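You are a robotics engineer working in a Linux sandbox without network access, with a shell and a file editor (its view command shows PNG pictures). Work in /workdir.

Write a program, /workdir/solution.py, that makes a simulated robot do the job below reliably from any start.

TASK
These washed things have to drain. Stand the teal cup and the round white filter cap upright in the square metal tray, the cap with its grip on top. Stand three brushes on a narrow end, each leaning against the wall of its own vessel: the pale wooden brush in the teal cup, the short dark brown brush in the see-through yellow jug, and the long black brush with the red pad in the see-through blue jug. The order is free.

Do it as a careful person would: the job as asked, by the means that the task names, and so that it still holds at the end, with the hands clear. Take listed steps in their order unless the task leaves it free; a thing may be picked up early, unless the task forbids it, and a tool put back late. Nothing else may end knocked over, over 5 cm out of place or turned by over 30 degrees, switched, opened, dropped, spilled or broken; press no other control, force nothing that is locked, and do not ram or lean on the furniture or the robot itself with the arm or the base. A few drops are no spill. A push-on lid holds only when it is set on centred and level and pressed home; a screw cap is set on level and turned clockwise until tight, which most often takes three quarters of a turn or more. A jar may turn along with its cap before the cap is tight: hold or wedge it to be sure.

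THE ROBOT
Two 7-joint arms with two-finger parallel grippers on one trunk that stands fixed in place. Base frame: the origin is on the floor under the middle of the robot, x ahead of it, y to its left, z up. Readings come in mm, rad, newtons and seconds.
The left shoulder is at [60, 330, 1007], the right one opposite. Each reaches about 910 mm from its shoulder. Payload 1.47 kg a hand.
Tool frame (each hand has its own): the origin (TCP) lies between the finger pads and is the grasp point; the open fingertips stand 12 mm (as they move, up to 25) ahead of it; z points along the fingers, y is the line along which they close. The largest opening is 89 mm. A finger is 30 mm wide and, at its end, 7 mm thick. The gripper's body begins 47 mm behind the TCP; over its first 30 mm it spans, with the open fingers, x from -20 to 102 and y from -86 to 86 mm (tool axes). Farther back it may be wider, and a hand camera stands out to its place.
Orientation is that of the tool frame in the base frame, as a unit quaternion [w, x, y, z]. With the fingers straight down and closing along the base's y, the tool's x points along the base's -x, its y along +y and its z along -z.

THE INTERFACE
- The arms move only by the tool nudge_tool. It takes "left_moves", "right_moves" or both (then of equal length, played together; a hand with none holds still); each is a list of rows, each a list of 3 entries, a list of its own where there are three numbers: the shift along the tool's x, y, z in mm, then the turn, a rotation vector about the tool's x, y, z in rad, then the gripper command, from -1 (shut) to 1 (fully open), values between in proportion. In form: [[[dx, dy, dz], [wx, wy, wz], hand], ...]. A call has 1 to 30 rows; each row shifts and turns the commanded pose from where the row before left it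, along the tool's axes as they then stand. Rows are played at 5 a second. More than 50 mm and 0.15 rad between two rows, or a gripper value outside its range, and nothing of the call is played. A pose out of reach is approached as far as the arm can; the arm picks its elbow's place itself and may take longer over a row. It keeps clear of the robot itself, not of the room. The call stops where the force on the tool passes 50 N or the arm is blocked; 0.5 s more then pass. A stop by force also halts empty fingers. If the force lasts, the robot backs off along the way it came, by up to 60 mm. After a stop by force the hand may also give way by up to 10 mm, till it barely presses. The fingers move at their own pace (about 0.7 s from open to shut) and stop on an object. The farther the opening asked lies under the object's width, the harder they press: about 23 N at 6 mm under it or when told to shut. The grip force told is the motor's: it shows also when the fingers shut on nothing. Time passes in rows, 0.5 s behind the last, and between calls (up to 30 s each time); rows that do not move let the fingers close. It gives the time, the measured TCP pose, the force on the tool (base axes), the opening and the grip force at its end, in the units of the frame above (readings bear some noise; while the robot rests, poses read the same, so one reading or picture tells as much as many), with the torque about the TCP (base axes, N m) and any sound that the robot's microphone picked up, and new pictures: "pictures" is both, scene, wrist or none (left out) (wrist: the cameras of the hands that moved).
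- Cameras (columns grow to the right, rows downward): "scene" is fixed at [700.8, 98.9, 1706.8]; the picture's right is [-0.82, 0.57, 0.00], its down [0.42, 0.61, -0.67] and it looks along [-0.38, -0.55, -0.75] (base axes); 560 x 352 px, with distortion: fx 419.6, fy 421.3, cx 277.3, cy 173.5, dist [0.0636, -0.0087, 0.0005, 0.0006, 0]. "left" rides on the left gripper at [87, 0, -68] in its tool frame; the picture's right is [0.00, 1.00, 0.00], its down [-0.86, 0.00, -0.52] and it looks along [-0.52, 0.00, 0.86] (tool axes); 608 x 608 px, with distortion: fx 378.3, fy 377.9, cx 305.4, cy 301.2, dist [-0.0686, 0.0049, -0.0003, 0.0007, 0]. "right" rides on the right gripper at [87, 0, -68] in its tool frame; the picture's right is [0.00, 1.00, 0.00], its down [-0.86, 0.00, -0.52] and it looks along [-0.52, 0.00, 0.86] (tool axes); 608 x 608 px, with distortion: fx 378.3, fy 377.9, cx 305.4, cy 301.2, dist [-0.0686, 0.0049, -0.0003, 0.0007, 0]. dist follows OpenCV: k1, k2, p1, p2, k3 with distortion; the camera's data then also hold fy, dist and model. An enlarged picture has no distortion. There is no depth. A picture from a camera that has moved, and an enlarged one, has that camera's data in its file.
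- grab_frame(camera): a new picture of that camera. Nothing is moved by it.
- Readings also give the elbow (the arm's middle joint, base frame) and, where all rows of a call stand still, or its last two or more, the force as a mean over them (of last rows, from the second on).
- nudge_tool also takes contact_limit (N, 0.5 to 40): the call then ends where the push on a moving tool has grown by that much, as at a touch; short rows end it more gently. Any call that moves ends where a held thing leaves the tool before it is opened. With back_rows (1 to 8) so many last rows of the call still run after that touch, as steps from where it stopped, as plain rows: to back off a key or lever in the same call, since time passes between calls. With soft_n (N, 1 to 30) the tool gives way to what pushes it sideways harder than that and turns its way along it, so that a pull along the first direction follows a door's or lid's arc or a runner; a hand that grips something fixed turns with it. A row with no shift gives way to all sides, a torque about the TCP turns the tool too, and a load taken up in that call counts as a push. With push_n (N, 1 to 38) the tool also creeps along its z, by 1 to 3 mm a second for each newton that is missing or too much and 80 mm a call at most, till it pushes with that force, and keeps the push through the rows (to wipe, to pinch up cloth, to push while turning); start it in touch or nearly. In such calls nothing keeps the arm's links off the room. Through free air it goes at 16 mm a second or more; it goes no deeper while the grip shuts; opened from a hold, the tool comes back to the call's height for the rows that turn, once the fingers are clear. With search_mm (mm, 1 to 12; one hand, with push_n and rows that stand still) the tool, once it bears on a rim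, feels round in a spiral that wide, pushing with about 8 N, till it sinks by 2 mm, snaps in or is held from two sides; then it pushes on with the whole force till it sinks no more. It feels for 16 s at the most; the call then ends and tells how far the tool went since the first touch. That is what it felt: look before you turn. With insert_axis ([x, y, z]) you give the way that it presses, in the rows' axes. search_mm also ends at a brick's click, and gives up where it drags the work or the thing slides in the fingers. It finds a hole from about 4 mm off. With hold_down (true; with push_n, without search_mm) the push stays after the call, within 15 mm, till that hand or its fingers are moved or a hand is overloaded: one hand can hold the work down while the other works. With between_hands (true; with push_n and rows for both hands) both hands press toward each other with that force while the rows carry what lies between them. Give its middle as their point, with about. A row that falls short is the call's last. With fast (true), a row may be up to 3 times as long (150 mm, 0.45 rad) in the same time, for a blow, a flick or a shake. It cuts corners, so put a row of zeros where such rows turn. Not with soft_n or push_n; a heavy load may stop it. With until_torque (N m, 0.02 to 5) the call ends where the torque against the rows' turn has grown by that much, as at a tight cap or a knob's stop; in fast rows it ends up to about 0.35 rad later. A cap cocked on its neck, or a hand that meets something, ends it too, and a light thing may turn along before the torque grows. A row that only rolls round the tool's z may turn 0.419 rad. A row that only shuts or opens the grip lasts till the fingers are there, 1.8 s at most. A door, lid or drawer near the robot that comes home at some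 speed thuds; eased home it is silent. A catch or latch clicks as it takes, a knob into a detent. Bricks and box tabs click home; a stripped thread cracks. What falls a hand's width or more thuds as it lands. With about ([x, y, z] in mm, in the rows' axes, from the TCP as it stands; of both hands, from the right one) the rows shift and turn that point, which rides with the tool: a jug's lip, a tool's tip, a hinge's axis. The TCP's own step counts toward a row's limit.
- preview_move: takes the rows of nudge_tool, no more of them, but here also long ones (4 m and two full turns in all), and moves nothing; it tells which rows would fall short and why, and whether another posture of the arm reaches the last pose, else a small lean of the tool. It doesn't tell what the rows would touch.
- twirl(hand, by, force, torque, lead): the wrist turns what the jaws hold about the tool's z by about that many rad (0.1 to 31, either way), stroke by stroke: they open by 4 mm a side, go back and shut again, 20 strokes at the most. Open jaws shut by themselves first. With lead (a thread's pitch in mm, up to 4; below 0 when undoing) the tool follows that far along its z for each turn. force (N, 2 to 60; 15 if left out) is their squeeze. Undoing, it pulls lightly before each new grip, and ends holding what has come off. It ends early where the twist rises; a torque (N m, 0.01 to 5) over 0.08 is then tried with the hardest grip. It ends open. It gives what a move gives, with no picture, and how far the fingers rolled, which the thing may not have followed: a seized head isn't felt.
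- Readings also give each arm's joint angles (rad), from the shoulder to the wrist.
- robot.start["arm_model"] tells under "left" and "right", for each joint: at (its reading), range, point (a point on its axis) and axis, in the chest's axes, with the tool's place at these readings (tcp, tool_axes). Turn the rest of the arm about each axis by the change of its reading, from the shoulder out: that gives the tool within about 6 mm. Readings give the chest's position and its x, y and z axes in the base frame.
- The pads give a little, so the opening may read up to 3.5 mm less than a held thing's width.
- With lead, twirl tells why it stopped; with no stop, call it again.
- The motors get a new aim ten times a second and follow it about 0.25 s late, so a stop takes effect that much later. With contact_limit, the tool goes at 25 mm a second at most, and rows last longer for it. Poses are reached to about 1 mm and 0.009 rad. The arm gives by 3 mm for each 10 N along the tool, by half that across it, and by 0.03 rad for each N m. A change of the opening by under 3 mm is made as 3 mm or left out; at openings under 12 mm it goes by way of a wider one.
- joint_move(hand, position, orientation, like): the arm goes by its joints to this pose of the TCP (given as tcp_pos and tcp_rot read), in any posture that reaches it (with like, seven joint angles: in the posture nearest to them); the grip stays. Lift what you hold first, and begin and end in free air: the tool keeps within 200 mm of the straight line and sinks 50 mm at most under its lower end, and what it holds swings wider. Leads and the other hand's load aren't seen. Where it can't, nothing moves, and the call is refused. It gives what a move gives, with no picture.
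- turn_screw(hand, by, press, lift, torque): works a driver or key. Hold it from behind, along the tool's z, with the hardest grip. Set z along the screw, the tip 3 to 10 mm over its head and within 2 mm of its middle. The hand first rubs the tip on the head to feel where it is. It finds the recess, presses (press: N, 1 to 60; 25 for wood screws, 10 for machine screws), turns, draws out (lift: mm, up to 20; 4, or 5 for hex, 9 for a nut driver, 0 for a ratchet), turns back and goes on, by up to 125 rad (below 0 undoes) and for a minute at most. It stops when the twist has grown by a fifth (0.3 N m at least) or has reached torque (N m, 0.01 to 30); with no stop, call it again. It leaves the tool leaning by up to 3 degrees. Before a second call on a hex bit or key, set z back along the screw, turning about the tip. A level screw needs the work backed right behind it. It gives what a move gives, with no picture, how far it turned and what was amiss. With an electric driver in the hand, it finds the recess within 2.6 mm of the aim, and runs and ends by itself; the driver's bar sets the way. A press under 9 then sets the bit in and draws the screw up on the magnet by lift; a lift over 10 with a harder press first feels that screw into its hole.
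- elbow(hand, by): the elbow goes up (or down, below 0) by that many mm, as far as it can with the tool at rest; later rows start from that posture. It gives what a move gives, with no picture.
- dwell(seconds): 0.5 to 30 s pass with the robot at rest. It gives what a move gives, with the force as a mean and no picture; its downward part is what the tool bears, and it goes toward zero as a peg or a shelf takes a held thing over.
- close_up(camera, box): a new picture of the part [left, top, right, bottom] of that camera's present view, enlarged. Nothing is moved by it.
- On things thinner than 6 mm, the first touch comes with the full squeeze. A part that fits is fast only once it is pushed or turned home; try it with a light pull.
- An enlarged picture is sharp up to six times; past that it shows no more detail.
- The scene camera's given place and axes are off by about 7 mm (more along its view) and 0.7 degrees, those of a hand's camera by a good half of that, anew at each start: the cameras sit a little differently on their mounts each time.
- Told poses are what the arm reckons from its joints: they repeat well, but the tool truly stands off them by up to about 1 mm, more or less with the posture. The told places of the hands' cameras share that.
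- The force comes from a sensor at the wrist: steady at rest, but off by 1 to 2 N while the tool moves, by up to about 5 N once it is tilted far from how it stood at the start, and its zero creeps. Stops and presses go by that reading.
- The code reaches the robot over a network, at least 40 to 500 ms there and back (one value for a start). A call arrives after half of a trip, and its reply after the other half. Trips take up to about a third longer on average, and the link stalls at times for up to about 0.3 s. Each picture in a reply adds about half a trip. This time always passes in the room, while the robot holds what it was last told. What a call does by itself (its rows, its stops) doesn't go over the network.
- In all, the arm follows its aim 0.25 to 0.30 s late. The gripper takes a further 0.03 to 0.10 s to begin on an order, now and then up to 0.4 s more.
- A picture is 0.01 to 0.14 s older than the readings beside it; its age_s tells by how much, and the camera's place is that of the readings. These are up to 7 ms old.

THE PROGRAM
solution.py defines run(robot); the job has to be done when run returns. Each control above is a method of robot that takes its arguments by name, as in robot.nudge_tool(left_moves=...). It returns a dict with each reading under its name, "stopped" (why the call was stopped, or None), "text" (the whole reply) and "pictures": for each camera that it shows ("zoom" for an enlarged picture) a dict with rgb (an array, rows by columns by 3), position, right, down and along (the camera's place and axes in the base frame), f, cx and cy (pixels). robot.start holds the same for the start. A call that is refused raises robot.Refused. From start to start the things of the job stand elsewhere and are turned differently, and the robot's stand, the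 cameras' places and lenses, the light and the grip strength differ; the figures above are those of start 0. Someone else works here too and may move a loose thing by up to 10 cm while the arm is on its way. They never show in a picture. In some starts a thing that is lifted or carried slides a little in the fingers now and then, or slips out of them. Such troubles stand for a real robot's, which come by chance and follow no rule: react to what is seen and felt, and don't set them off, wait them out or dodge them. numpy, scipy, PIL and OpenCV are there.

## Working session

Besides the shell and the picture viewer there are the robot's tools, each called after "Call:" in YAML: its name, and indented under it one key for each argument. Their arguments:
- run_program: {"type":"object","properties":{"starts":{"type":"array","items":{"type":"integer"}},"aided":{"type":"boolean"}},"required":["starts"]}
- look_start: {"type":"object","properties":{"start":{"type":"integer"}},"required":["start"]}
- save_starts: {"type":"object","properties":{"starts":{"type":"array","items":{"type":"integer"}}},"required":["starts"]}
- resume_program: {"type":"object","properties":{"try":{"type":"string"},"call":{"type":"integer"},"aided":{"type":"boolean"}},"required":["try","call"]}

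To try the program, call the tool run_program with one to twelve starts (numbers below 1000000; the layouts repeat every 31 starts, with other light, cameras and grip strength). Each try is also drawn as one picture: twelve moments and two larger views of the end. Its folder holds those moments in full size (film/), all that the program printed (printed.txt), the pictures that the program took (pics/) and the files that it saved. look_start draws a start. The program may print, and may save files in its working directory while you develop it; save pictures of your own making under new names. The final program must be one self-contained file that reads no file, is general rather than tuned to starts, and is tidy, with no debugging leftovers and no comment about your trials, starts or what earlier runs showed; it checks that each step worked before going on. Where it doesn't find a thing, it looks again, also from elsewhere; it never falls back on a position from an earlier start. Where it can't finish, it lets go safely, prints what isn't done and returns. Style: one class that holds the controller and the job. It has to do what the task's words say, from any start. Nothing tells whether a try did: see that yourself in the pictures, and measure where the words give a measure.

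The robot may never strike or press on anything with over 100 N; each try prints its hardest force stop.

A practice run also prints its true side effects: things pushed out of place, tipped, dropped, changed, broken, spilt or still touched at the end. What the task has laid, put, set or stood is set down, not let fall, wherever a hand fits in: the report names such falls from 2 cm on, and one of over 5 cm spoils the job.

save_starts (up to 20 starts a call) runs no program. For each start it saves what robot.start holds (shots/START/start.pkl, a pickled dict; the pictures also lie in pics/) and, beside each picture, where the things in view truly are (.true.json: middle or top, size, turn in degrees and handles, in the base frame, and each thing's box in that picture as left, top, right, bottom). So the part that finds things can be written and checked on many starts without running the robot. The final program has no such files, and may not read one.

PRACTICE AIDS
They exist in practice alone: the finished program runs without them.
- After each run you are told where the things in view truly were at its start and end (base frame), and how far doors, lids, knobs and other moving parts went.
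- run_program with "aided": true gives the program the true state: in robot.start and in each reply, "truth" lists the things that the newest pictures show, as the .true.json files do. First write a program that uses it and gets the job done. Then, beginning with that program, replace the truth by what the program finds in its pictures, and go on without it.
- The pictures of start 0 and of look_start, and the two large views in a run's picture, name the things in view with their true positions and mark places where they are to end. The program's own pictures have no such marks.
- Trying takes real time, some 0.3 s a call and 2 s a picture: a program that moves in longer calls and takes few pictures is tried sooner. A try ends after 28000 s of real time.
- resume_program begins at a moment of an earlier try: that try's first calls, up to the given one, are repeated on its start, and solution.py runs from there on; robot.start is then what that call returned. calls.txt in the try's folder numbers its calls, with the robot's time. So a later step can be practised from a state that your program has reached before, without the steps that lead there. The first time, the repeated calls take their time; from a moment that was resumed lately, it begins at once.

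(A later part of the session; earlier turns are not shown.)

View /workdir/viz/scenes0.png

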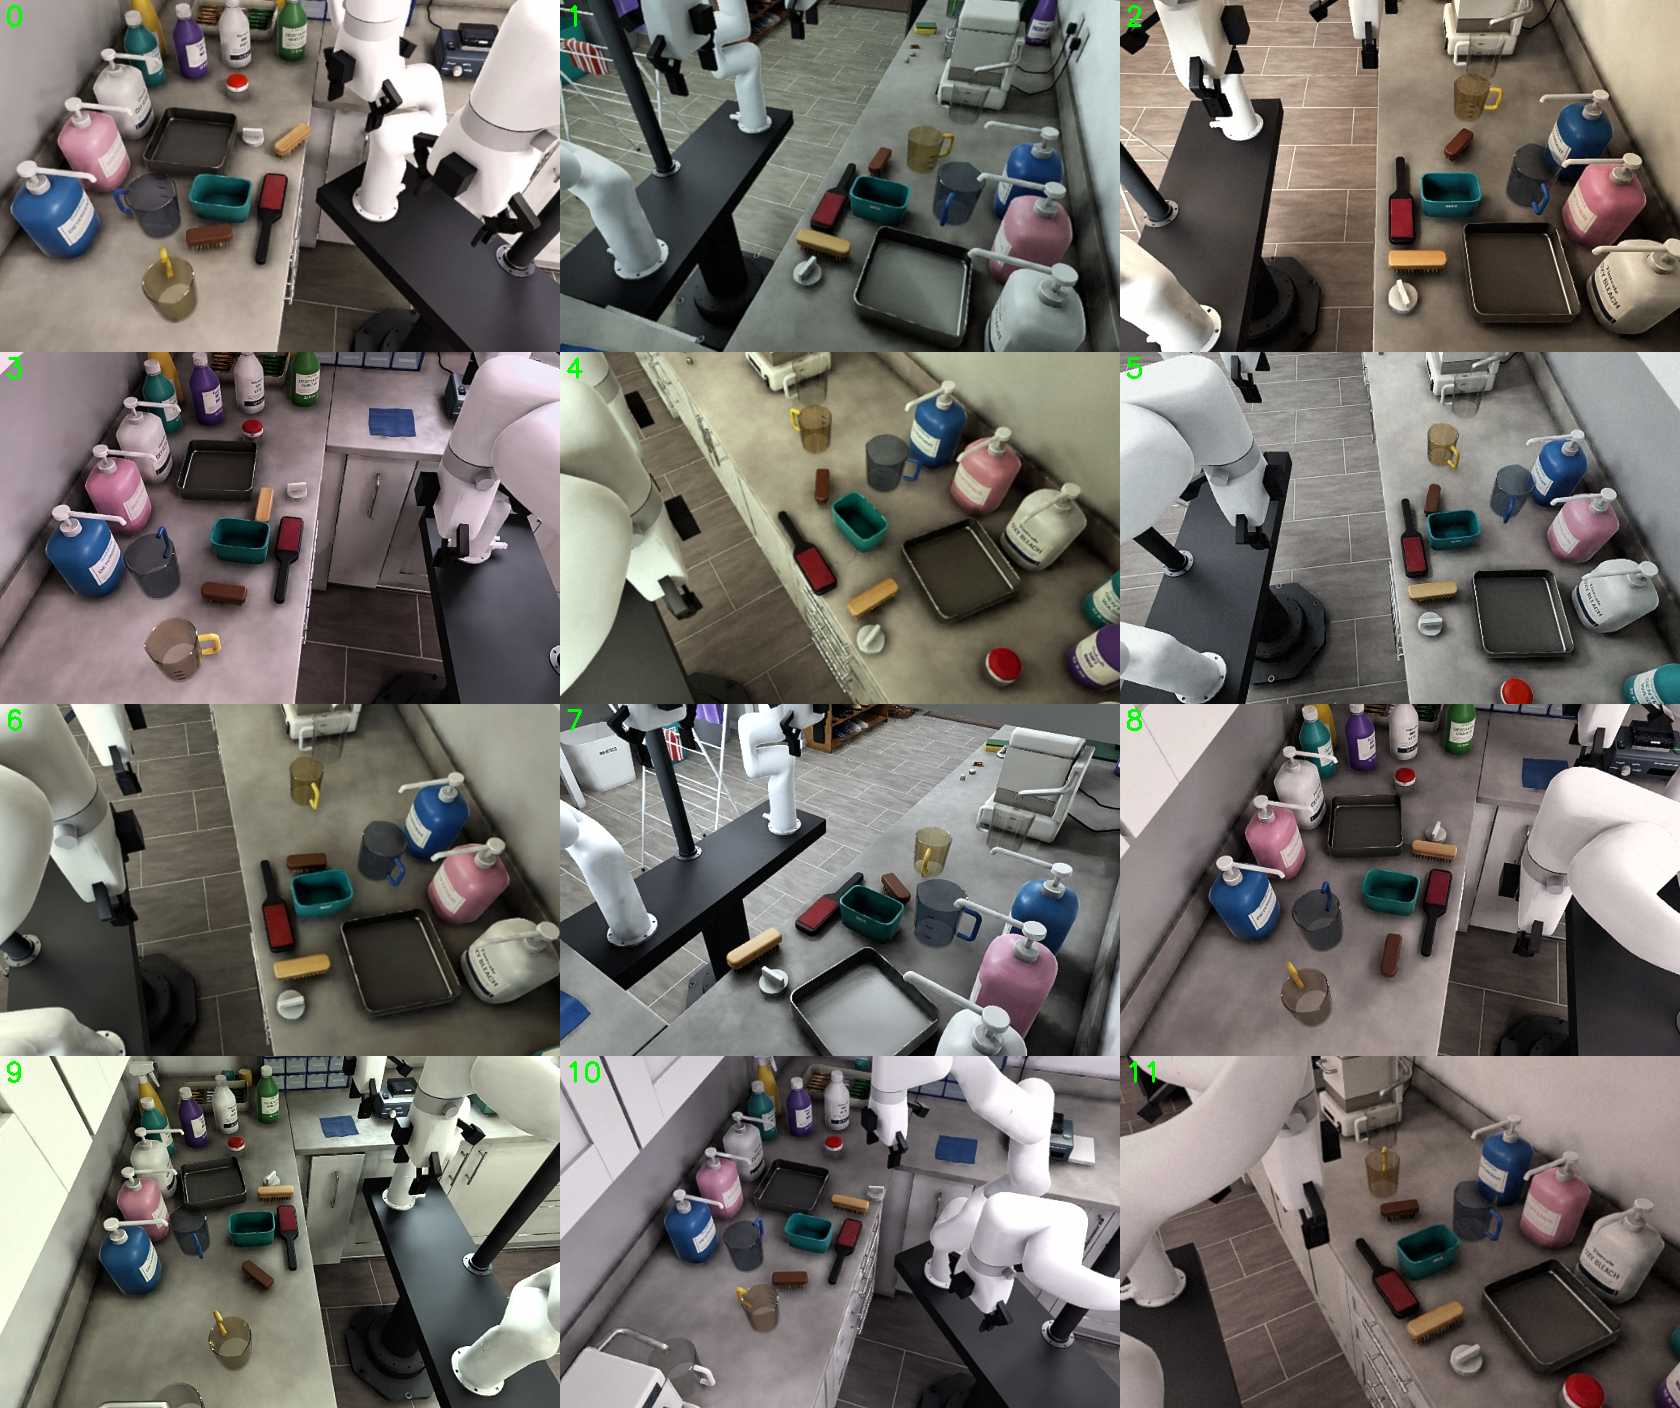

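View /workdir/viz/scenes12.png

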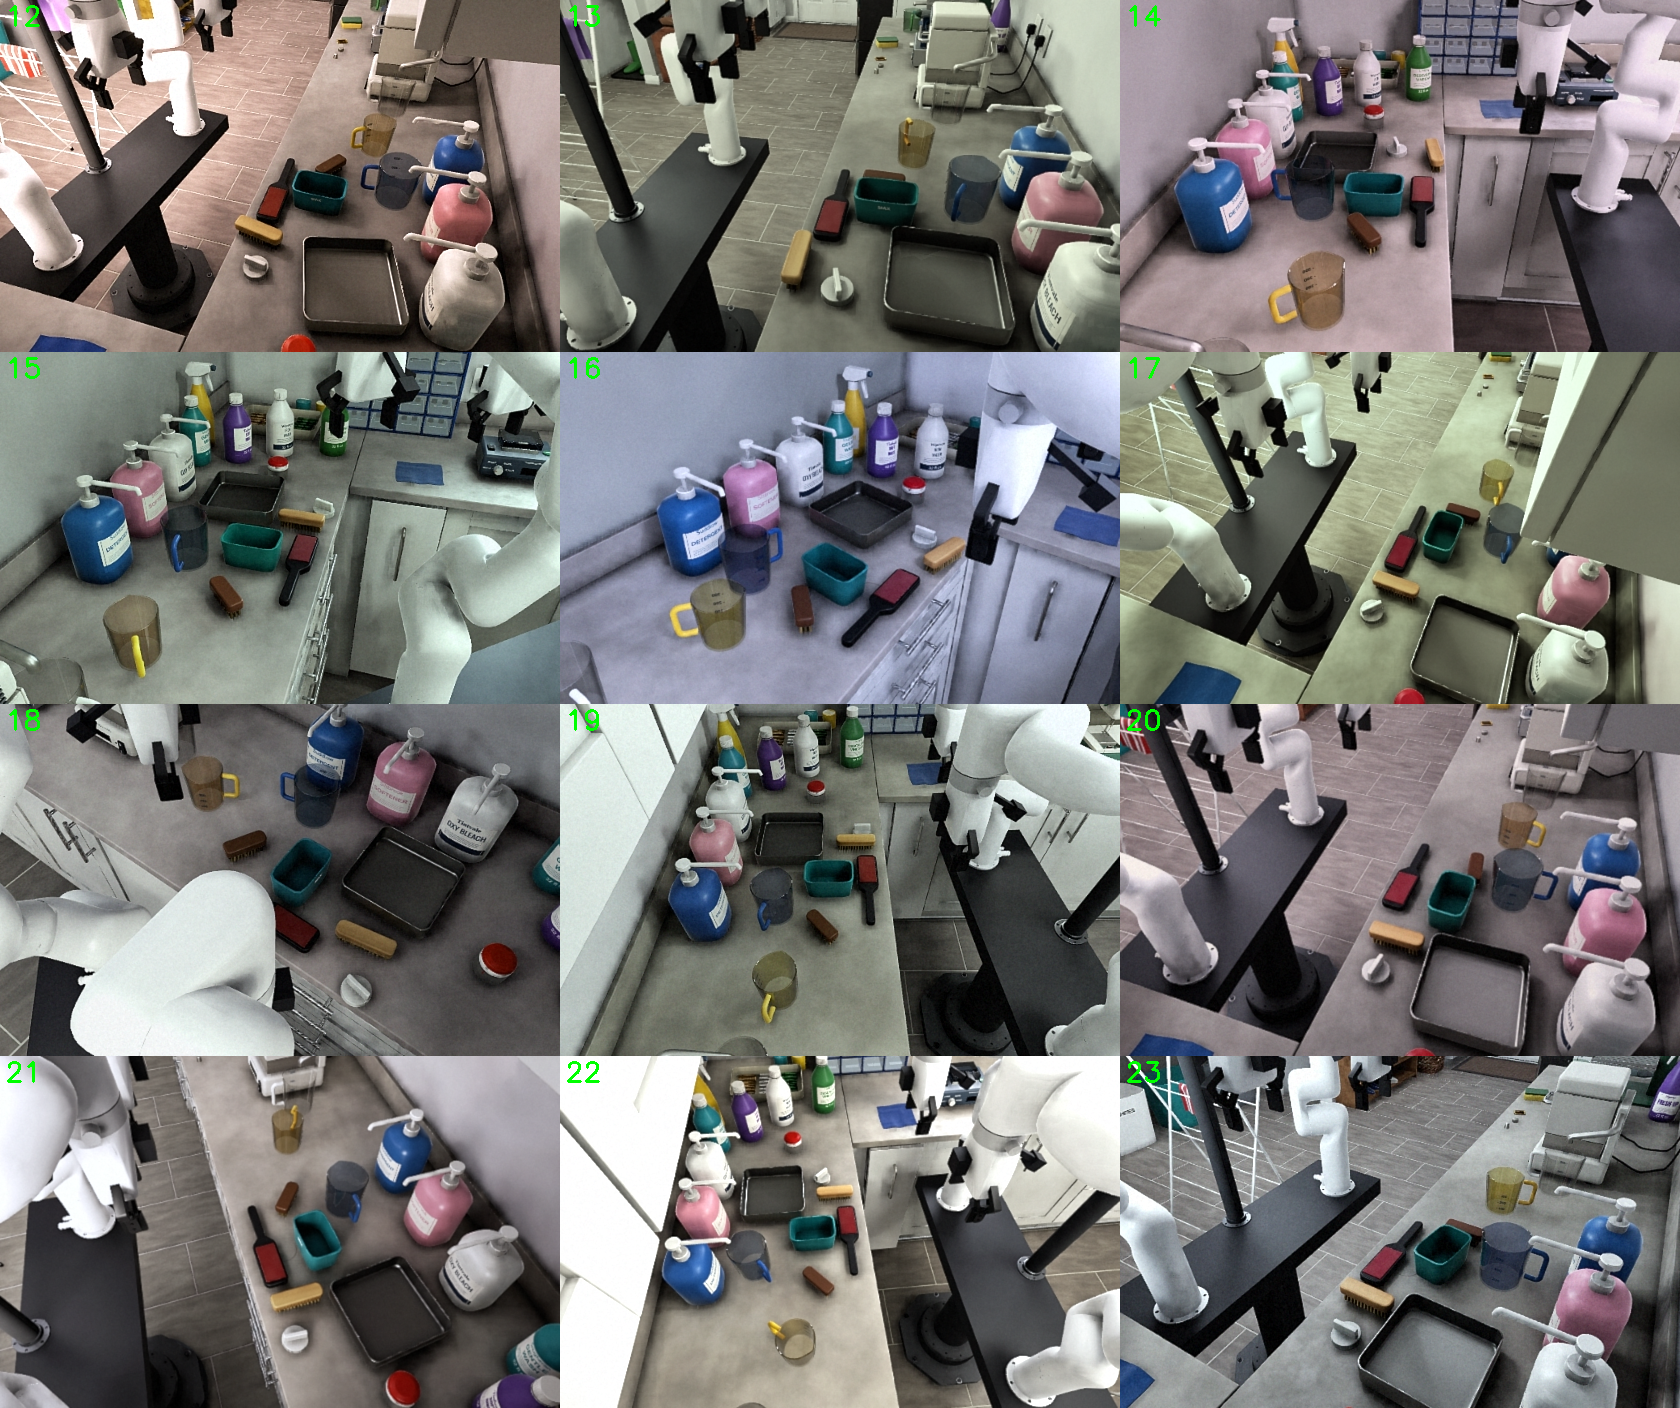

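View /workdir/viz/scenes24.png

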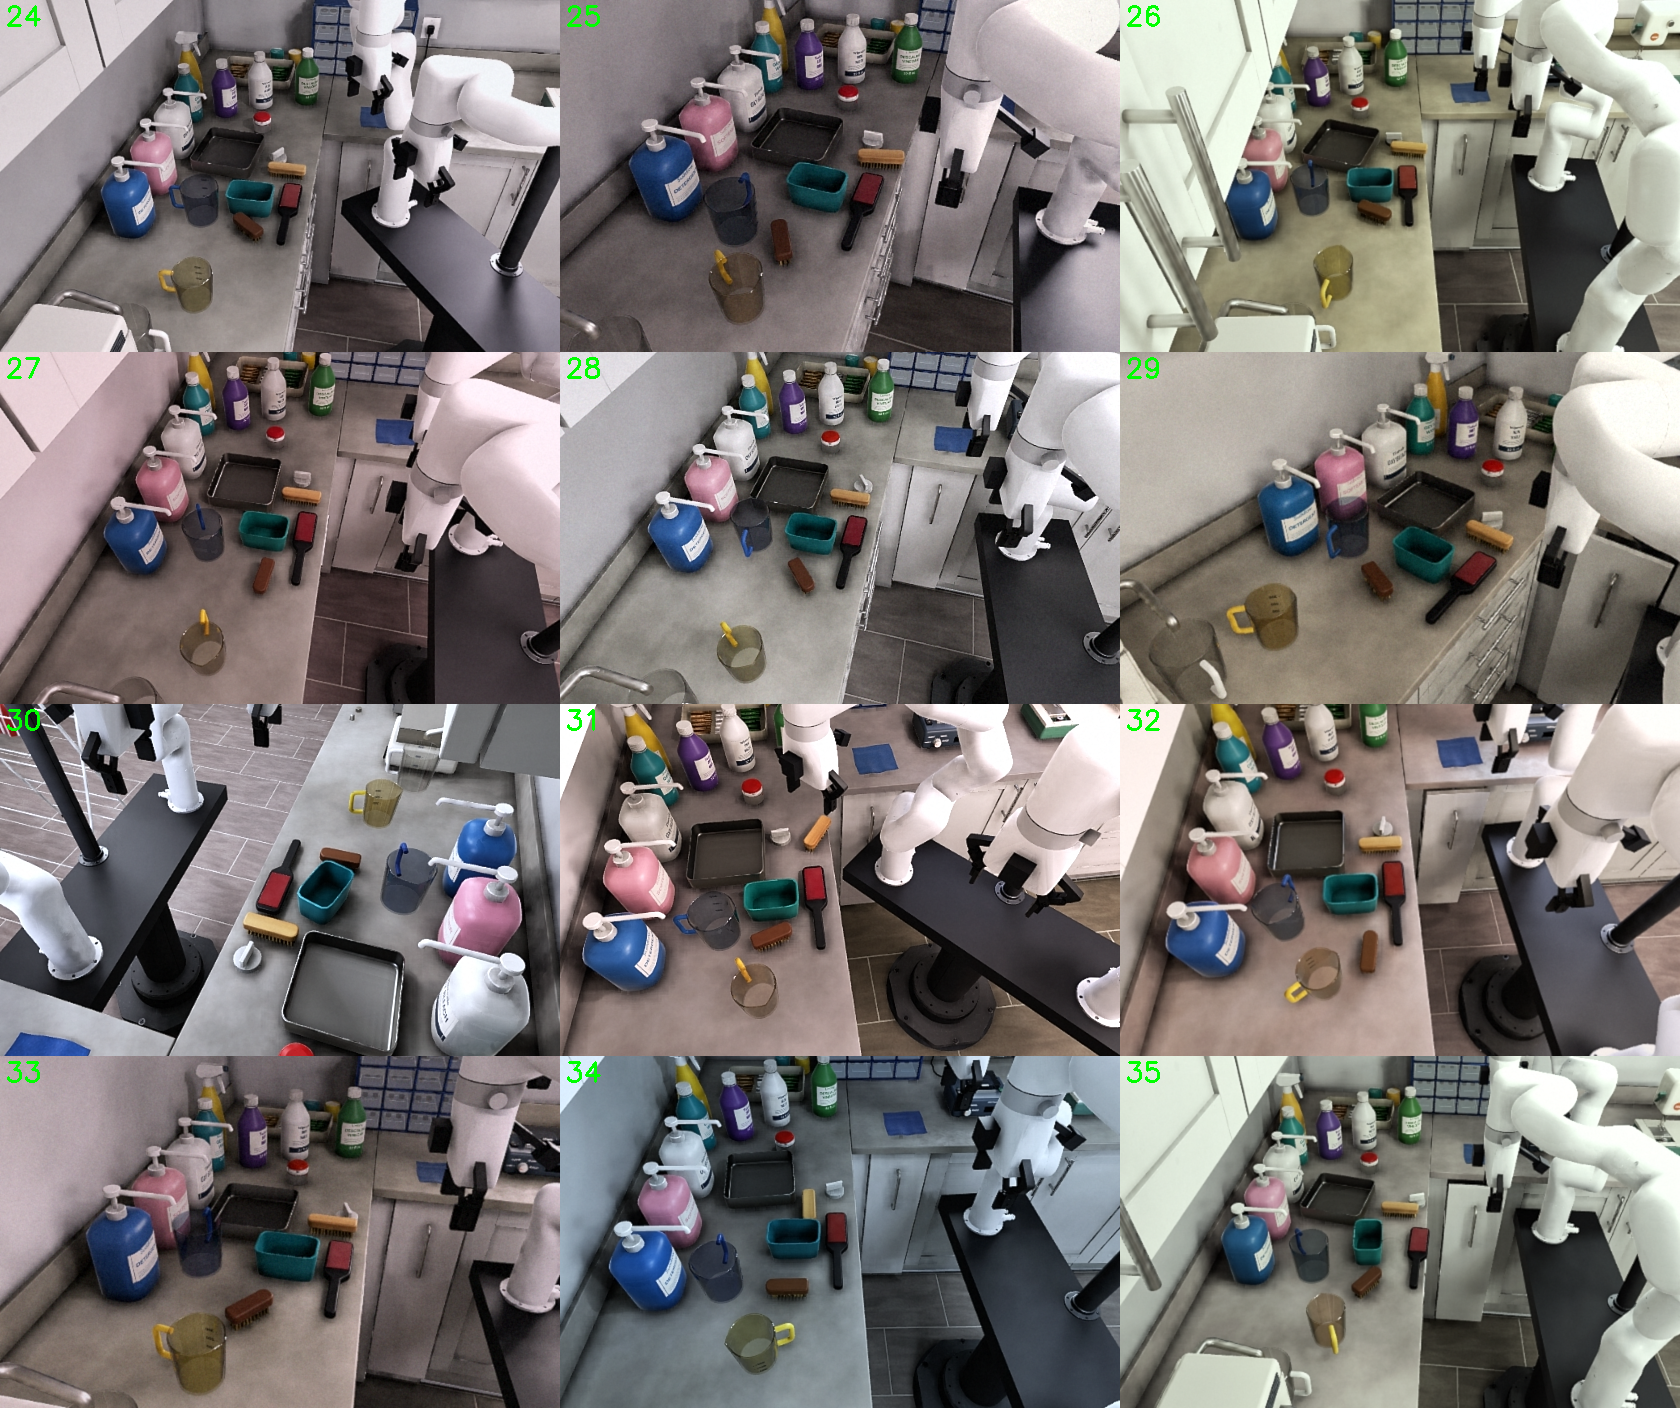

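```bash
cd /workdir; cat > dev/m3.py <<'E'
import pickle,json,numpy as np,cv2,collections
S=collections.defaultdict(collections.Counter)
for i in range(40):
    T={}
    for c in ['scene','left','right']:
        for t in json.load(open(f'shots/{i}/pics/000_{c}.true.json'))['things']: T[t['name']]=t
    for t in T.values():
        if 'size' in t: S[t['name']][(tuple(t['size']),t.get('tilt'))]+=1
    ex=[(n,t['centre'],t.get('handles')) for n,t in T.items() if 'size' not in t]
    if ex: print(i,ex)
for k,v in S.items(): print(k,v)
E
python3 dev/m3.py
cat > solution.py <<'E'
import numpy as np, sys, os, pickle
def run(robot):
    print(os.getcwd(), sys.version, os.cpu_count())
    try: print(os.listdir('/workdir'))
    except Exception as e: print(e)
    s=robot.start
    print([k for k in s])
    print(dir(robot))
    T={t['name']:t for t in s['truth']} if isinstance(s['truth'],list) else s['truth']
    print(s['truth'])
    for n,t in T.items():
        if 'size' not in t: continue
        l,tp,r,b=t['box']; cx,cy=(l+r)/2,(tp+b)/2; h=max(r-l,b-tp)/2+8
        o=robot.close_up(camera='scene',box=[int(cx-h),int(cy-h),int(cx+h),int(cy+h)])
        z=o['pictures']['zoom']
        print(n,{k:(v if k!='rgb' else v.shape) for k,v in z.items()})
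    print(o['text'])
    print(robot.preview_move(right_moves=[[[-500,0,200],[0,0,0],1]]))
    o=robot.nudge_tool(right_moves=[[[-30,0,0],[0,0,0],0]]*3,pictures='wrist')
    print({k:v for k,v in o.items() if k not in('pictures','truth')})
E
```

```text
31 [('softener pump', [626.0, -683.0, 1121.0], [[652.0, -707.0, 1128.0]]), ('detergent pump', [749.0, -552.0, 1121.0], [[775.0, -576.0, 1128.0]]), ('oxy bleach pump', [503.0, -814.0, 1121.0], [[529.0, -838.0, 1128.0]])]
clothes brush Counter({((245.0, 60.0, 21.0), 0): 40})
catch jug Counter({((142.0, 99.0, 115.0), 0): 40})
suede brush Counter({((100.0, 36.0, 42.0), 0): 40})
measuring jug Counter({((130.0, 88.0, 100.0), 0): 40})
steam water cup Counter({((134.0, 84.0, 66.0), 0): 40})
steel tray Counter({((200.0, 200.0, 45.0), 0): 40})
pump filter Counter({((58.0, 58.0, 38.0), 0): 40})
collar brush Counter({((120.0, 36.0, 42.0), 0): 40})
```

Call:
run_program:
  starts: [13]
  aided: true

```text
start 13: the program crashed; ended at 0 s after 0 calls; force stops 0; side effects: none; picture: runs/003_start13/film.png
truly, at the start (base frame, mm): clothes brush middle [510.0, -65.0, 915.0], turned 89.0 degrees; catch jug middle [788.0, -56.0, 962.0], turned -116.0 degrees; suede brush middle [612.0, 12.0, 925.0], turned -3.0 degrees; measuring jug middle [675.0, 165.0, 955.0], turned 107.0 degrees; steam water cup middle [620.0, -81.0, 938.0], turned -1.0 degrees; steel tray middle [735.0, -264.0, 927.0], turned -1.0 degrees; pump filter middle [551.0, -308.0, 923.0], turned 106.0 degrees; collar brush middle [468.0, -261.0, 925.0], turned 91.0 degrees
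truly, at the end (base frame, mm): clothes brush middle [510.0, -65.0, 915.0], turned 89.0 degrees; catch jug middle [788.0, -56.0, 962.0], turned -116.0 degrees; suede brush middle [612.0, 12.0, 925.0], turned -3.0 degrees; measuring jug middle [675.0, 165.0, 955.0], turned 107.0 degrees; steam water cup middle [620.0, -81.0, 938.0], turned -1.0 degrees; steel tray middle [735.0, -264.0, 927.0], turned -1.0 degrees; pump filter middle [551.0, -308.0, 923.0], turned 106.0 degrees; collar brush middle [468.0, -261.0, 925.0], turned 91.0 degrees
 'start0', 'runs']
['stopped', 'text', 'clock', 'left_tcp_pos', 'left_tcp_rot', 'left_ft_force', 'left_moment', 'left_gripper_width', 'left_grip_force', 'left_joint angles', 'left_elbow', 'right_tcp_pos', 'right_tcp_rot', 'right_ft_force', 'right_moment', 'right_gripper_width', 'right_grip_force', 'right_joint angles', 'right_elbow', 'chest position', 'chest axes', 'truth', 'pictures', 'arm_model']
['Refused', '__class__', '__copy__', '__deepcopy__', '__delattr__', '__dict__', '__dir__', '__doc__', '__eq__', '__firstlineno__', '__format__', '__ge__', '__getattr__', '__getattribute__', '__getstate__', '__gt__', '__hash__', '__init__', '__init_subclass__', '__le__', '__lt__', '__module__', '__ne__', '__new__', '__reduce__', '__reduce_ex__', '__repr__', '__setattr__', '__sizeof__', '__static_attributes__', '__str__', '__subclasshook__', '__weakref__', '_answer', '_n', 'start']
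[{'name': 'clothes brush', 'centre': [510.0, -65.0, 915.0], 'size': [245.0, 60.0, 21.0], 'yaw': 89.0, 'tilt': 0, 'foot_top_z': [904.0, 925.0]}, {'name': 'catch jug', 'centre': [788.0, -56.0, 962.0], 'size': [142.0, 99.0, 115.0], 'yaw': -116.0, 'tilt': 0, 'foot_top_z': [904.0, 1020.0], 'handles': [[760.0, -114.0, 969.0]]}, {'name': 'suede brush', 'centre': [612.0, 12.0, 925.0], 'size': [100.0, 36.0, 42.0], 'yaw': -3.0, 'tilt': 0, 'foot_top_z': [904.0, 946.0]}, {'name': 'measuring jug', 'centre': [675.0, 165.0, 955.0], 'size': [130.0, 88.0, 100.0], 'yaw': 107.0, 'tilt': 0, 'foot_top_z': [904.0, 1005.0], 'handles': [[658.0, 221.0, 961.0]]}, {'name': 'steam water cup', 'centre': [620.0, -81.0, 938.0], 'size': [134.0, 84.0, 66.0], 'yaw': -1.0, 'tilt': 0, 'foot_top_z': [904.0, 971.0]}, {'name': 'steel tray', 'centre': [735.0, -264.0, 927.0], 'size': [200.0, 200.0, 45.0], 'yaw': -1.0, 'tilt': 0, 'foot_top_z': [904.0, 949.0]}, {'name': 'pump filter', 'centre': [551.0, -308.0, 923.0], 'size': [58.0, 58.0, 38.0], 'yaw': 106.0, 'tilt': 0, 'foot_top_z': [904.0, 942.0]}, {'name': 'collar brush', 'centre': [468.0, -261.0, 925.0], 'size': [120.0, 36.0, 42.0], 'yaw': 91.0, 'tilt': 0, 'foot_top_z': [904.0, 946.0]}]
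Traceback (most recent call last):
  File "solution.py", line 13, in run
    l,tp,r,b=t['box']; cx,cy=(l+r)/2,(tp+b)/2; h=max(r-l,b-tp)/2+8
             ~^^^^^^^
KeyError: 'box'
```

```bash
cd /workdir; ls runs/*; head -c 600 runs/003_start13/printed.txt; cat > solution.py <<'E'
import numpy as np, sys, os, pickle
def run(robot):
    s=robot.start
    T={t['name']:t for t in s['truth']}
    c=s['pictures']['scene']
    for n,t in T.items():
        if 'size' not in t: continue
        d=np.array(t['centre'])-c['position']; z=d@c['along']
        cx,cy=c['cx']+c['f']*(d@c['right'])/z, c['cy']+c['f']*(d@c['down'])/z; h=c['f']*max(t['size'])*0.65/z
        o=robot.close_up(camera='scene',box=[int(cx-h),int(cy-h),int(cx+h),int(cy+h)])
        z=o['pictures']['zoom']
        print(n,[int(cx-h),int(cy-h),int(cx+h),int(cy+h)],{k:(v if k!='rgb' else v.shape) for k,v in z.items()})
    print(o['text'])
    print(robot.preview_move(right_moves=[[[-500,0,200],[0,0,0],1]]))
    print(robot.preview_move(right_moves=[[[-200,0,200],[0,0,0],1]]))
    o=robot.nudge_tool(right_moves=[[[-30,0,0],[0,0,0],0]]*3,pictures='wrist')
    print({k:v for k,v in o.items() if k not in('pictures','truth')})
    print(o['pictures'].keys())
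E
```

```text
film
film.png
pics
printed.txt
solution.py
/workdir/runs/003_start13 3.13.15 (main, Aug  5 2026, 12:25:43) [GCC 15.3.0] 2
['shots', 'solution.py', 'dev', 'viz', 'pics', 'start0', 'runs']
['stopped', 'text', 'clock', 'left_tcp_pos', 'left_tcp_rot', 'left_ft_force', 'left_moment', 'left_gripper_width', 'left_grip_force', 'left_joint angles', 'left_elbow', 'right_tcp_pos', 'right_tcp_rot', 'right_ft_force', 'right_moment', 'right_gripper_width', 'right_grip_force', 'right_joint angles', 'right_elbow', 'chest position', 'chest axes', 'truth', 'pictures', 'arm_model']
['Refused', '__class__', '__copy__', '__deepcopy__', '__delattr__', '__di
```

Call:
run_program:
  starts: [13]
  aided: true

```text
start 13: the program crashed; ended at 1 s after 6 calls; force stops 0; side effects: none; picture: runs/004_start13/film.png
truly, at the start (base frame, mm): clothes brush middle [510.0, -65.0, 915.0], turned 89.0 degrees; catch jug middle [788.0, -56.0, 962.0], turned -116.0 degrees; suede brush middle [612.0, 12.0, 925.0], turned -3.0 degrees; measuring jug middle [675.0, 165.0, 955.0], turned 107.0 degrees; steam water cup middle [620.0, -81.0, 938.0], turned -1.0 degrees; steel tray middle [735.0, -264.0, 927.0], turned -1.0 degrees; pump filter middle [551.0, -308.0, 923.0], turned 106.0 degrees; collar brush middle [468.0, -261.0, 925.0], turned 91.0 degrees
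truly, at the end (base frame, mm): clothes brush middle [510.0, -65.0, 915.0], turned 89.0 degrees; catch jug middle [788.0, -56.0, 962.0], turned -116.0 degrees; suede brush middle [612.0, 12.0, 925.0], turned -3.0 degrees; measuring jug middle [675.0, 165.0, 955.0], turned 107.0 degrees; steam water cup middle [620.0, -81.0, 938.0], turned -1.0 degrees; steel tray middle [735.0, -264.0, 927.0], turned -1.0 degrees; pump filter middle [551.0, -308.0, 923.0], turned 106.0 degrees; collar brush middle [468.0, -261.0, 925.0], turned 91.0 degrees
clothes brush [203, 134, 342, 273] {'position': array([ 628.6, -759.5, 1491.1]), 'right': array([0.9879, 0.1553, 0.    ]), 'down': array([ 0.0888, -0.565 , -0.8203]), 'along': array([-0.1274,  0.8104, -0.5719]), 'f': 1007.0, 'cx': 292.1, 'cy': 99.7, 'age_s': 0.1, 'rgb': (350, 560, 3)}
catch jug [358, 154, 444, 240] {'position': array([ 628.6, -759.5, 1491.1]), 'right': array([0.9879, 0.1553, 0.    ]), 'down': array([ 0.0888, -0.565 , -0.8203]), 'along': array([-0.1274,  0.8104, -0.5719]), 'f': 1629.2, 'cx': -223.0, 'cy': 79.4, 'age_s': 0.057, 'rgb': (350, 560, 3)}
suede brush [293, 157, 347, 211] {'position': array([ 628.6, -759.5, 1491.1]), 'right': array([0.9879, 0.1553, 0.    ]), 'down': array([ 0.0888, -0.565 , -0.8203]), 'along': array([-0.1274,  0.8104, -0.5719]), 'f': 2585.3, 'cx': 2.4, 'cy': 106.8, 'age_s': 0.081, 'rgb': (350, 560, 3)}
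measuring jug [316, 111, 380, 175] {'position': array([ 628.6, -759.5, 1491.1]), 'right': array([0.9879, 0.1553, 0.    ]), 'down': array([ 0.0888, -0.565 , -0.8203]), 'along': array([-0.1274,  0.8104, -0.5719]), 'f': 2183.3, 'cx': -107.2, 'cy': 341.5, 'age_s': 0.037, 'rgb': (350, 560, 3)}
steam water cup [281, 165, 361, 245] {'position': array([ 628.6, -759.5, 1491.1]), 'right': array([0.9879, 0.1553, 0.    ]), 'down': array([ 0.0888, -0.565 , -0.8203]), 'along': array([-0.1274,  0.8104, -0.5719]), 'f': 1748.0, 'cx': 88.0, 'cy': 37.1, 'age_s': 0.061, 'rgb': (350, 560, 3)}
Traceback (most recent call last):
  File "solution.py", line 10, in run
    o=robot.close_up(camera='scene',box=[int(cx-h),int(cy-h),int(cx+h),int(cy+h)])
Refused: 353 is not a number from 0 to 352
```

```bash
cd /workdir; cat > dev/kin.py <<'E'
import numpy as np
from scipy.spatial.transform import Rotation as Rot
def unit(v): 
    v=np.asarray(v,float); return v/np.linalg.norm(v,axis=-1,keepdims=True)
def pose(R,p):
    T=np.eye(4); T[:3,:3]=R; T[:3,3]=p; return T
def q2R(q): return Rot.from_quat([q[1],q[2],q[3],q[0]]).as_matrix()
def R2q(R): x,y,z,w=Rot.from_matrix(R).as_quat(); return [float(w),float(x),float(y),float(z)]
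def tcp(o,h): return pose(q2R(o[h+'_tcp_rot']),o[h+'_tcp_pos'])
class Arm:
    def __init__(s,start,h):
        m=start['arm_model'][h]; C=np.array(start['chest axes']).T; c=np.array(start['chest position'])
        s.at=np.array(m['at']); s.lo,s.hi=np.array(m['range']).T
        s.pt=np.array(m['point'])@C.T+c; s.ax=unit(np.array(m['axis'])@C.T)
        s.T0=pose(Rot.from_matrix(C@np.array(m['tool_axes']).T).as_matrix(),C@np.array(m['tcp'])+c)
        s.K=np.array([np.cross(np.eye(3),a) for a in s.ax]); s.K2=s.K@s.K
    def fk(s,q):
        q=np.atleast_2d(q); n=len(q); R=np.tile(np.eye(3),(n,1,1)); t=np.zeros((n,3)); P=[];A=[]
        for j in range(7):
            P.append(R@s.pt[j]+t); A.append(R@s.ax[j])
            d=(q[:,j]-s.at[j])[:,None,None]
            R=R@(np.eye(3)+np.sin(d)*s.K[j]+(1-np.cos(d))*s.K2[j]); t=P[-1]-R@s.pt[j]
        T=np.tile(np.eye(4),(n,1,1)); T[:,:3,:3]=R@s.T0[:3,:3]; T[:,:3,3]=R@s.T0[:3,3]+t
        return T,np.stack(P,1),np.stack(A,1)
    def ik(s,G,q,iters=60):
        G=G.reshape(-1,4,4); q=np.broadcast_to(q,(len(G),7)).copy()
        for _ in range(iters):
            T,P,A=s.fk(q)
            e=np.hstack([(G[:,:3,3]-T[:,:3,3])/300,Rot.from_matrix(G[:,:3,:3]@T[:,:3,:3].transpose(0,2,1)).as_rotvec()])
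            J=np.concatenate([np.cross(A,T[:,None,:3,3]-P)/300,A],2)
            dq=(J@np.linalg.solve(J.transpose(0,2,1)@J+0.003*np.eye(6),e[...,None]))[...,0]
            dq*=np.minimum(1,0.4/(np.abs(dq).max(1,keepdims=True)+1e-9))
            q=np.clip(q+dq,s.lo+0.03,s.hi-0.03)
        return q,np.linalg.norm(e,axis=1)*300
def rows(T0,T1,g,step=45,turn=0.14):
    rv=Rot.from_matrix(T0[:3,:3].T@T1[:3,:3]).as_rotvec(); d=T1[:3,3]-T0[:3,3]
    n=int(max(1,np.ceil(np.linalg.norm(d)/step),np.ceil(np.linalg.norm(rv)/turn)))
    return [[((T0[:3,:3]@Rot.from_rotvec(rv*i/n).as_matrix()).T@d/n).tolist(),(rv/n).tolist(),g] for i in range(n)]
CAMP=np.array([87,0,-68.]); CAMR=np.array([[0,1,0],[-0.856,0,-0.517],[-0.517,0,0.856]]).T
def look(target,dist,az,el,roll=0):
    """tool pose whose camera looks at target along azimuth az, el below level; camera side of the hand toward the target's far side"""
    az,el=np.radians(az),np.radians(el)
    f=np.array([np.cos(az)*np.cos(el),np.sin(az)*np.cos(el),-np.sin(el)])
    r=np.array([np.sin(az),-np.cos(az),0]); d=np.cross(f,r)
    Rc=np.stack([r,d,f],1)@Rot.from_rotvec([0,0,np.radians(roll)]).as_matrix()
    R=Rot.from_matrix(Rc@CAMR.T).as_matrix()
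    return pose(R,np.array(target)-f*dist-R@CAMP)
E
cat > solution.py <<'E'
import numpy as np, sys, os, pickle
sys.path.insert(0,'/workdir/dev')
from kin import *
def run(robot):
    o=s=robot.start; log=[s]
    T={t['name']:t for t in s['truth']}
    print(robot.preview_move(right_moves=[[[-500,0,200],[0,0,0],1]])['text'])
    print(robot.preview_move(right_moves=[[[-200,0,200],[0,0,0],1]]))
    def go(h,G):
        nonlocal o
        r=rows(tcp(o,h),G,1)
        for i in range(0,len(r),30): o=robot.nudge_tool(**{h+'_moves':r[i:i+30]})
        print(h,np.round(G[:3,3]),o[h+'_tcp_pos'],o[h+'_joint angles'],o['stopped'],o['clock'])
    def zoom(h,t,sc=0.65):
        c=robot.grab_frame(camera=h); log.append(c); c=c['pictures'][h]
        d=np.array(t['centre'])-c['position']; z=d@c['along']
        cx,cy=c['cx']+c['f']*(d@c['right'])/z, c['cy']+c['f']*(d@c['down'])/z; hh=c['f']*max(t['size'])*sc/z
        log.append(robot.close_up(camera=h,box=[int(np.clip(v,0,608)) for v in (cx-hh,cy-hh,cx+hh,cy+hh)]))
    for h,names in (('right',['collar brush','pump filter','clothes brush','steam water cup','steel tray']),('left',['suede brush','measuring jug','catch jug'])):
        home=tcp(o,h)
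        for n in names:
            for el in (45,85):
                G=look(T[n]['centre'],330,0 if h=='right' else -20,el,180 if el==45 else 0)
                go(h,look(T[n]['centre'],330,0 if h=='right' else -20,el+ (0 if el==85 else 0),180) if el==45 else look(T[n]['centre'],330,0 if h=='right' else -20,62,180))
                zoom(h,T[n])
        go(h,home)
    print(o['text'])
    pickle.dump(log,open('log.pkl','wb'))
E
```

```text
(no output)
```

Call:
run_program:
  starts: [13]
  aided: true

```text
start 13: the program ran to its end; ended at 34 s after 52 calls; force stops 0; side effects: none; picture: runs/005_start13/film.png
truly, at the start (base frame, mm): clothes brush middle [510.0, -65.0, 915.0], turned 89.0 degrees; catch jug middle [788.0, -56.0, 962.0], turned -116.0 degrees; suede brush middle [612.0, 12.0, 925.0], turned -3.0 degrees; measuring jug middle [675.0, 165.0, 955.0], turned 107.0 degrees; steam water cup middle [620.0, -81.0, 938.0], turned -1.0 degrees; steel tray middle [735.0, -264.0, 927.0], turned -1.0 degrees; pump filter middle [551.0, -308.0, 923.0], turned 106.0 degrees; collar brush middle [468.0, -261.0, 925.0], turned 91.0 degrees
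truly, at the end (base frame, mm): clothes brush middle [510.0, -65.0, 915.0], turned 89.0 degrees; catch jug middle [788.0, -56.0, 962.0], turned -116.0 degrees; suede brush middle [612.0, 12.0, 925.0], turned -3.0 degrees; measuring jug middle [675.0, 165.0, 955.0], turned 107.0 degrees; steam water cup middle [620.0, -81.0, 938.0], turned -1.0 degrees; steel tray middle [735.0, -264.0, 927.0], turned -1.0 degrees; pump filter middle [551.0, -308.0, 923.0], turned 106.0 degrees; collar brush middle [468.0, -261.0, 925.0], turned 91.0 degrees
truly, parts that move: dial turns from 0 (shut) to 355 (open) degrees: 0 at the start, 0 to 0 on the way, 0 at the end; top rag chest drawer slides from 0 (shut) to 475 (open) mm: 0 at the start, 0 to 0 on the way, 0 at the end; oxy bleach pump slides from 0 (shut) to 18 (open) mm: -0 at the start, -0 to -0 on the way, -0 at the end; softener pump slides from 0 (shut) to 18 (open) mm: -0 at the start, -0 to -0 on the way, -0 at the end; detergent pump slides from 0 (shut) to 18 (open) mm: -0 at the start, -0 to -0 on the way, -0 at the end; water distiller switch turns from -7 (shut) to 7 (open) degrees: -7 at the start, -7 to -7 on the way, -7 at the end; water distiller head turns from 0 (shut) to 100 (open) degrees: -0 at the start, -0 to -0 on the way, -0 at the end
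1.138, -0.852, -0.644, 2.192, -0.614, 1.478, -2.519] None 4.2
right [ 479. -308. 1142.] [479.3, -309.2, 1141.4] [1.482, -0.394, -1.126, 1.644, -0.335, 1.719, -2.787] None 5.6
right [ 377.  -65. 1103.] [380.9, -70.8, 1103.6] [1.436, -0.428, -0.522, 2.047, -0.41, 1.349, -2.133] None 7.5
right [ 438.  -65. 1134.] [437.7, -64.4, 1134.5] [1.422, 0.017, -0.838, 1.538, 0.045, 1.637, -2.555] None 8.9
right [ 487.  -81. 1126.] [487.1, -81.1, 1125.3] [1.421, -0.15, -0.761, 1.763, -0.26, 1.299, -2.438] None 10.3
right [ 548.  -81. 1157.] [548.2, -81.6, 1156.2] [0.937, 0.546, -0.899, 0.887, 0.452, 1.922, -2.883] None 11.8
right [ 602. -264. 1115.] [603.6, -265.1, 1115.5] [1.162, 0.103, -1.093, 1.628, 0.079, 1.229, -3.079] None 13.8
right [ 663. -264. 1146.] [654.4, -264.1, 1141.7] [-0.106, 0.749, 0.71, 0.513, -0.496, 1.965, -2.89] None 16.9
right [ 339. -196. 1239.] [339.7, -194.4, 1237.7] [-0.344, -0.471, 0.482, 1.611, 0.229, 1.948, -2.964] None 19.4
left [ 487.   57. 1113.] [487.3, 58.4, 1113.7] [0.639, -0.089, -0.047, 1.789, -0.065, 1.213, -2.883] None 20.9
left [ 545.   37. 1144.] [543.9, 35.8, 1143.5] [0.576, 0.515, -0.063, 0.813, 0.038, 1.868, -2.962] None 22.6
left [ 550.  210. 1143.] [550.2, 209.8, 1143.5] [-1.491, 0.33, 1.953, 1.696, -0.339, 1.33, -3.005] None 25.6
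left [ 608.  190. 1174.] [604.2, 192.8, 1170.8] [-0.094, 0.703, 1.019, 0.586, -0.658, 2.072, -3.026] None 27.8
left [ 663.  -11. 1150.] [631.2, 91.8, 1158.9] [0.229, 0.796, 0.766, 0.391, -0.609, 1.937, -2.965] None 29.6
left [ 721.  -31. 1181.] [631.6, 90.9, 1158.9] [0.23, 0.796, 0.766, 0.393, -0.609, 1.936, -2.964] None 30.7
left [ 316.   55. 1237.] [317.1, 54.5, 1237.1] [-0.541, -0.412, 0.932, 1.419, 0.349, 1.957, -2.663] None 34.0
clock: 34.0
left_tcp_pos: [317.1, 54.5, 1237.1]
left_tcp_rot: [0.001, 0.004, 1.0, 0.003]
left_ft_force: [0.2, 0.0, 0.1]
left_moment: [0.0, 0.03, 0.0]
left_gripper_width: 88.8
left_grip_force: 0.1
left_joint angles: [-0.541, -0.412, 0.932, 1.419, 0.349, 1.957, -2.663]
left_elbow: [5.9, 248.0, 1288.0]
right_tcp_pos: [339.1, -194.0, 1239.3]
right_tcp_rot: [-0.001, 0.001, 1.0, -0.004]
right_ft_force: [-0.5, -0.4, 0.1]
right_moment: [0.07, -0.05, 0.0]
right_gripper_width: 88.8
right_grip_force: 0.0
right_joint angles: [-0.34, -0.468, 0.485, 1.602, 0.22, 1.953, -2.957]
right_elbow: [-16.9, -277.0, 1290.3]
left joints allow a turn about the tool's z of: [0.524, -6.109]
chest position: [-0.2, -0.1, 1007.1]
chest axes: [[1.0, 0.0, 0.0001], [0.0, 1.0, 0.0], [-0.0001, 0.0, 1.0]]
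```

```bash
cd /workdir; head -c 1800 runs/005_start13/printed.txt; head -20 runs/005_start13/calls.txt | cut -c1-200; ls runs/005_start13/pics | head -8; cat > dev/mont.py <<'E'
import sys,cv2,numpy as np
def mont(files,out,cols,size):
    ims=[]
    for f in files:
        im=cv2.imread(f) if isinstance(f,str) else f
        sc=size/max(im.shape[:2]); im=cv2.resize(im,None,fx=sc,fy=sc,interpolation=cv2.INTER_AREA if sc<1 else cv2.INTER_CUBIC)
        if isinstance(f,str): cv2.putText(im,f.split('/')[-1][:-4],(4,16),0,0.5,(0,255,0),1)
        ims.append(im)
    H=max(i.shape[0] for i in ims); W=max(i.shape[1] for i in ims)
    ims=[cv2.copyMakeBorder(i,0,H-i.shape[0],0,W-i.shape[1],0) for i in ims]
    while len(ims)%cols: ims.append(np.zeros_like(ims[0]))
    cv2.imwrite(out,np.vstack([np.hstack(ims[i:i+cols]) for i in range(0,len(ims),cols)]))
if __name__=='__main__': mont(sys.argv[4:],sys.argv[1],int(sys.argv[2]),int(sys.argv[3]))
E
python3 dev/mont.py viz/a.png 4 420 runs/005_start13/pics/*zoom*.png
```

```text
right hand would fall short: row 1 (row 1: the arm is stretched; short by 182.0 mm and 0.0 rad; no clear posture reaches the last pose from here)
{'stopped': None, 'text': 'every row is in reach', 'every row is in reach': '', 'truth': [{'name': 'clothes brush', 'centre': [510.0, -65.0, 915.0], 'size': [245.0, 60.0, 21.0], 'yaw': 89.0, 'tilt': 0, 'foot_top_z': [904.0, 925.0]}, {'name': 'catch jug', 'centre': [788.0, -56.0, 962.0], 'size': [142.0, 99.0, 115.0], 'yaw': -116.0, 'tilt': 0, 'foot_top_z': [904.0, 1020.0], 'handles': [[760.0, -114.0, 969.0]]}, {'name': 'suede brush', 'centre': [612.0, 12.0, 925.0], 'size': [100.0, 36.0, 42.0], 'yaw': -3.0, 'tilt': 0, 'foot_top_z': [904.0, 946.0]}, {'name': 'measuring jug', 'centre': [675.0, 165.0, 955.0], 'size': [130.0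, 88.0, 100.0], 'yaw': 107.0, 'tilt': 0, 'foot_top_z': [904.0, 1005.0], 'handles': [[658.0, 221.0, 961.0]]}, {'name': 'steam water cup', 'centre': [620.0, -81.0, 938.0], 'size': [134.0, 84.0, 66.0], 'yaw': -1.0, 'tilt': 0, 'foot_top_z': [904.0, 971.0]}, {'name': 'steel tray', 'centre': [735.0, -264.0, 927.0], 'size': [200.0, 200.0, 45.0], 'yaw': -1.0, 'tilt': 0, 'foot_top_z': [904.0, 949.0]}, {'name': 'pump filter', 'centre': [551.0, -308.0, 923.0], 'size': [58.0, 58.0, 38.0], 'yaw': 106.0, 'tilt': 0, 'foot_top_z': [904.0, 942.0]}, {'name': 'collar brush', 'centre': [468.0, -261.0, 925.0], 'size': [120.0, 36.0, 42.0], 'yaw': 91.0, 'tilt': 0, 'foot_top_z': [904.0, 946.0]}], 'pictures': {}}
right [ 335. -261. 1113.] [335.9, -261.0, 1112.5] [1.138, -0.995, -0.421, 2.334, -0.536, 1.581, -2.33] None 1.5
right [ 396. -261. 1144.] [396.3, -261.1, 1144.1] [1.297, -0.578, -0.738, 1.864, -0.344, 1.766, -2.546] None 2.9
right [ 418. -308. 1111.] [418.0, -307.4, 1111.5] [1.138, -0.852, -0.644, 2.192, -0.614, 1.478, -2.519] N1 0.1 s preview_move
2 0.1 s preview_move
3 1.5 s nudge_tool
4 1.6 s grab_frame
5 1.6 s close_up
6 2.9 s nudge_tool
7 2.9 s grab_frame
8 3.0 s close_up
9 4.2 s nudge_tool
10 4.3 s grab_frame
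11 4.4 s close_up
12 5.6 s nudge_tool
13 5.6 s grab_frame
14 5.7 s close_up
15 7.5 s nudge_tool
16 7.6 s grab_frame
17 7.7 s close_up
18 8.9 s nudge_tool
19 9.0 s grab_frame
20 9.1 s close_up
000_left.json
000_left.png
000_right.json
000_right.png
000_scene.json
000_scene.png
004_right.json
004_right.png
```

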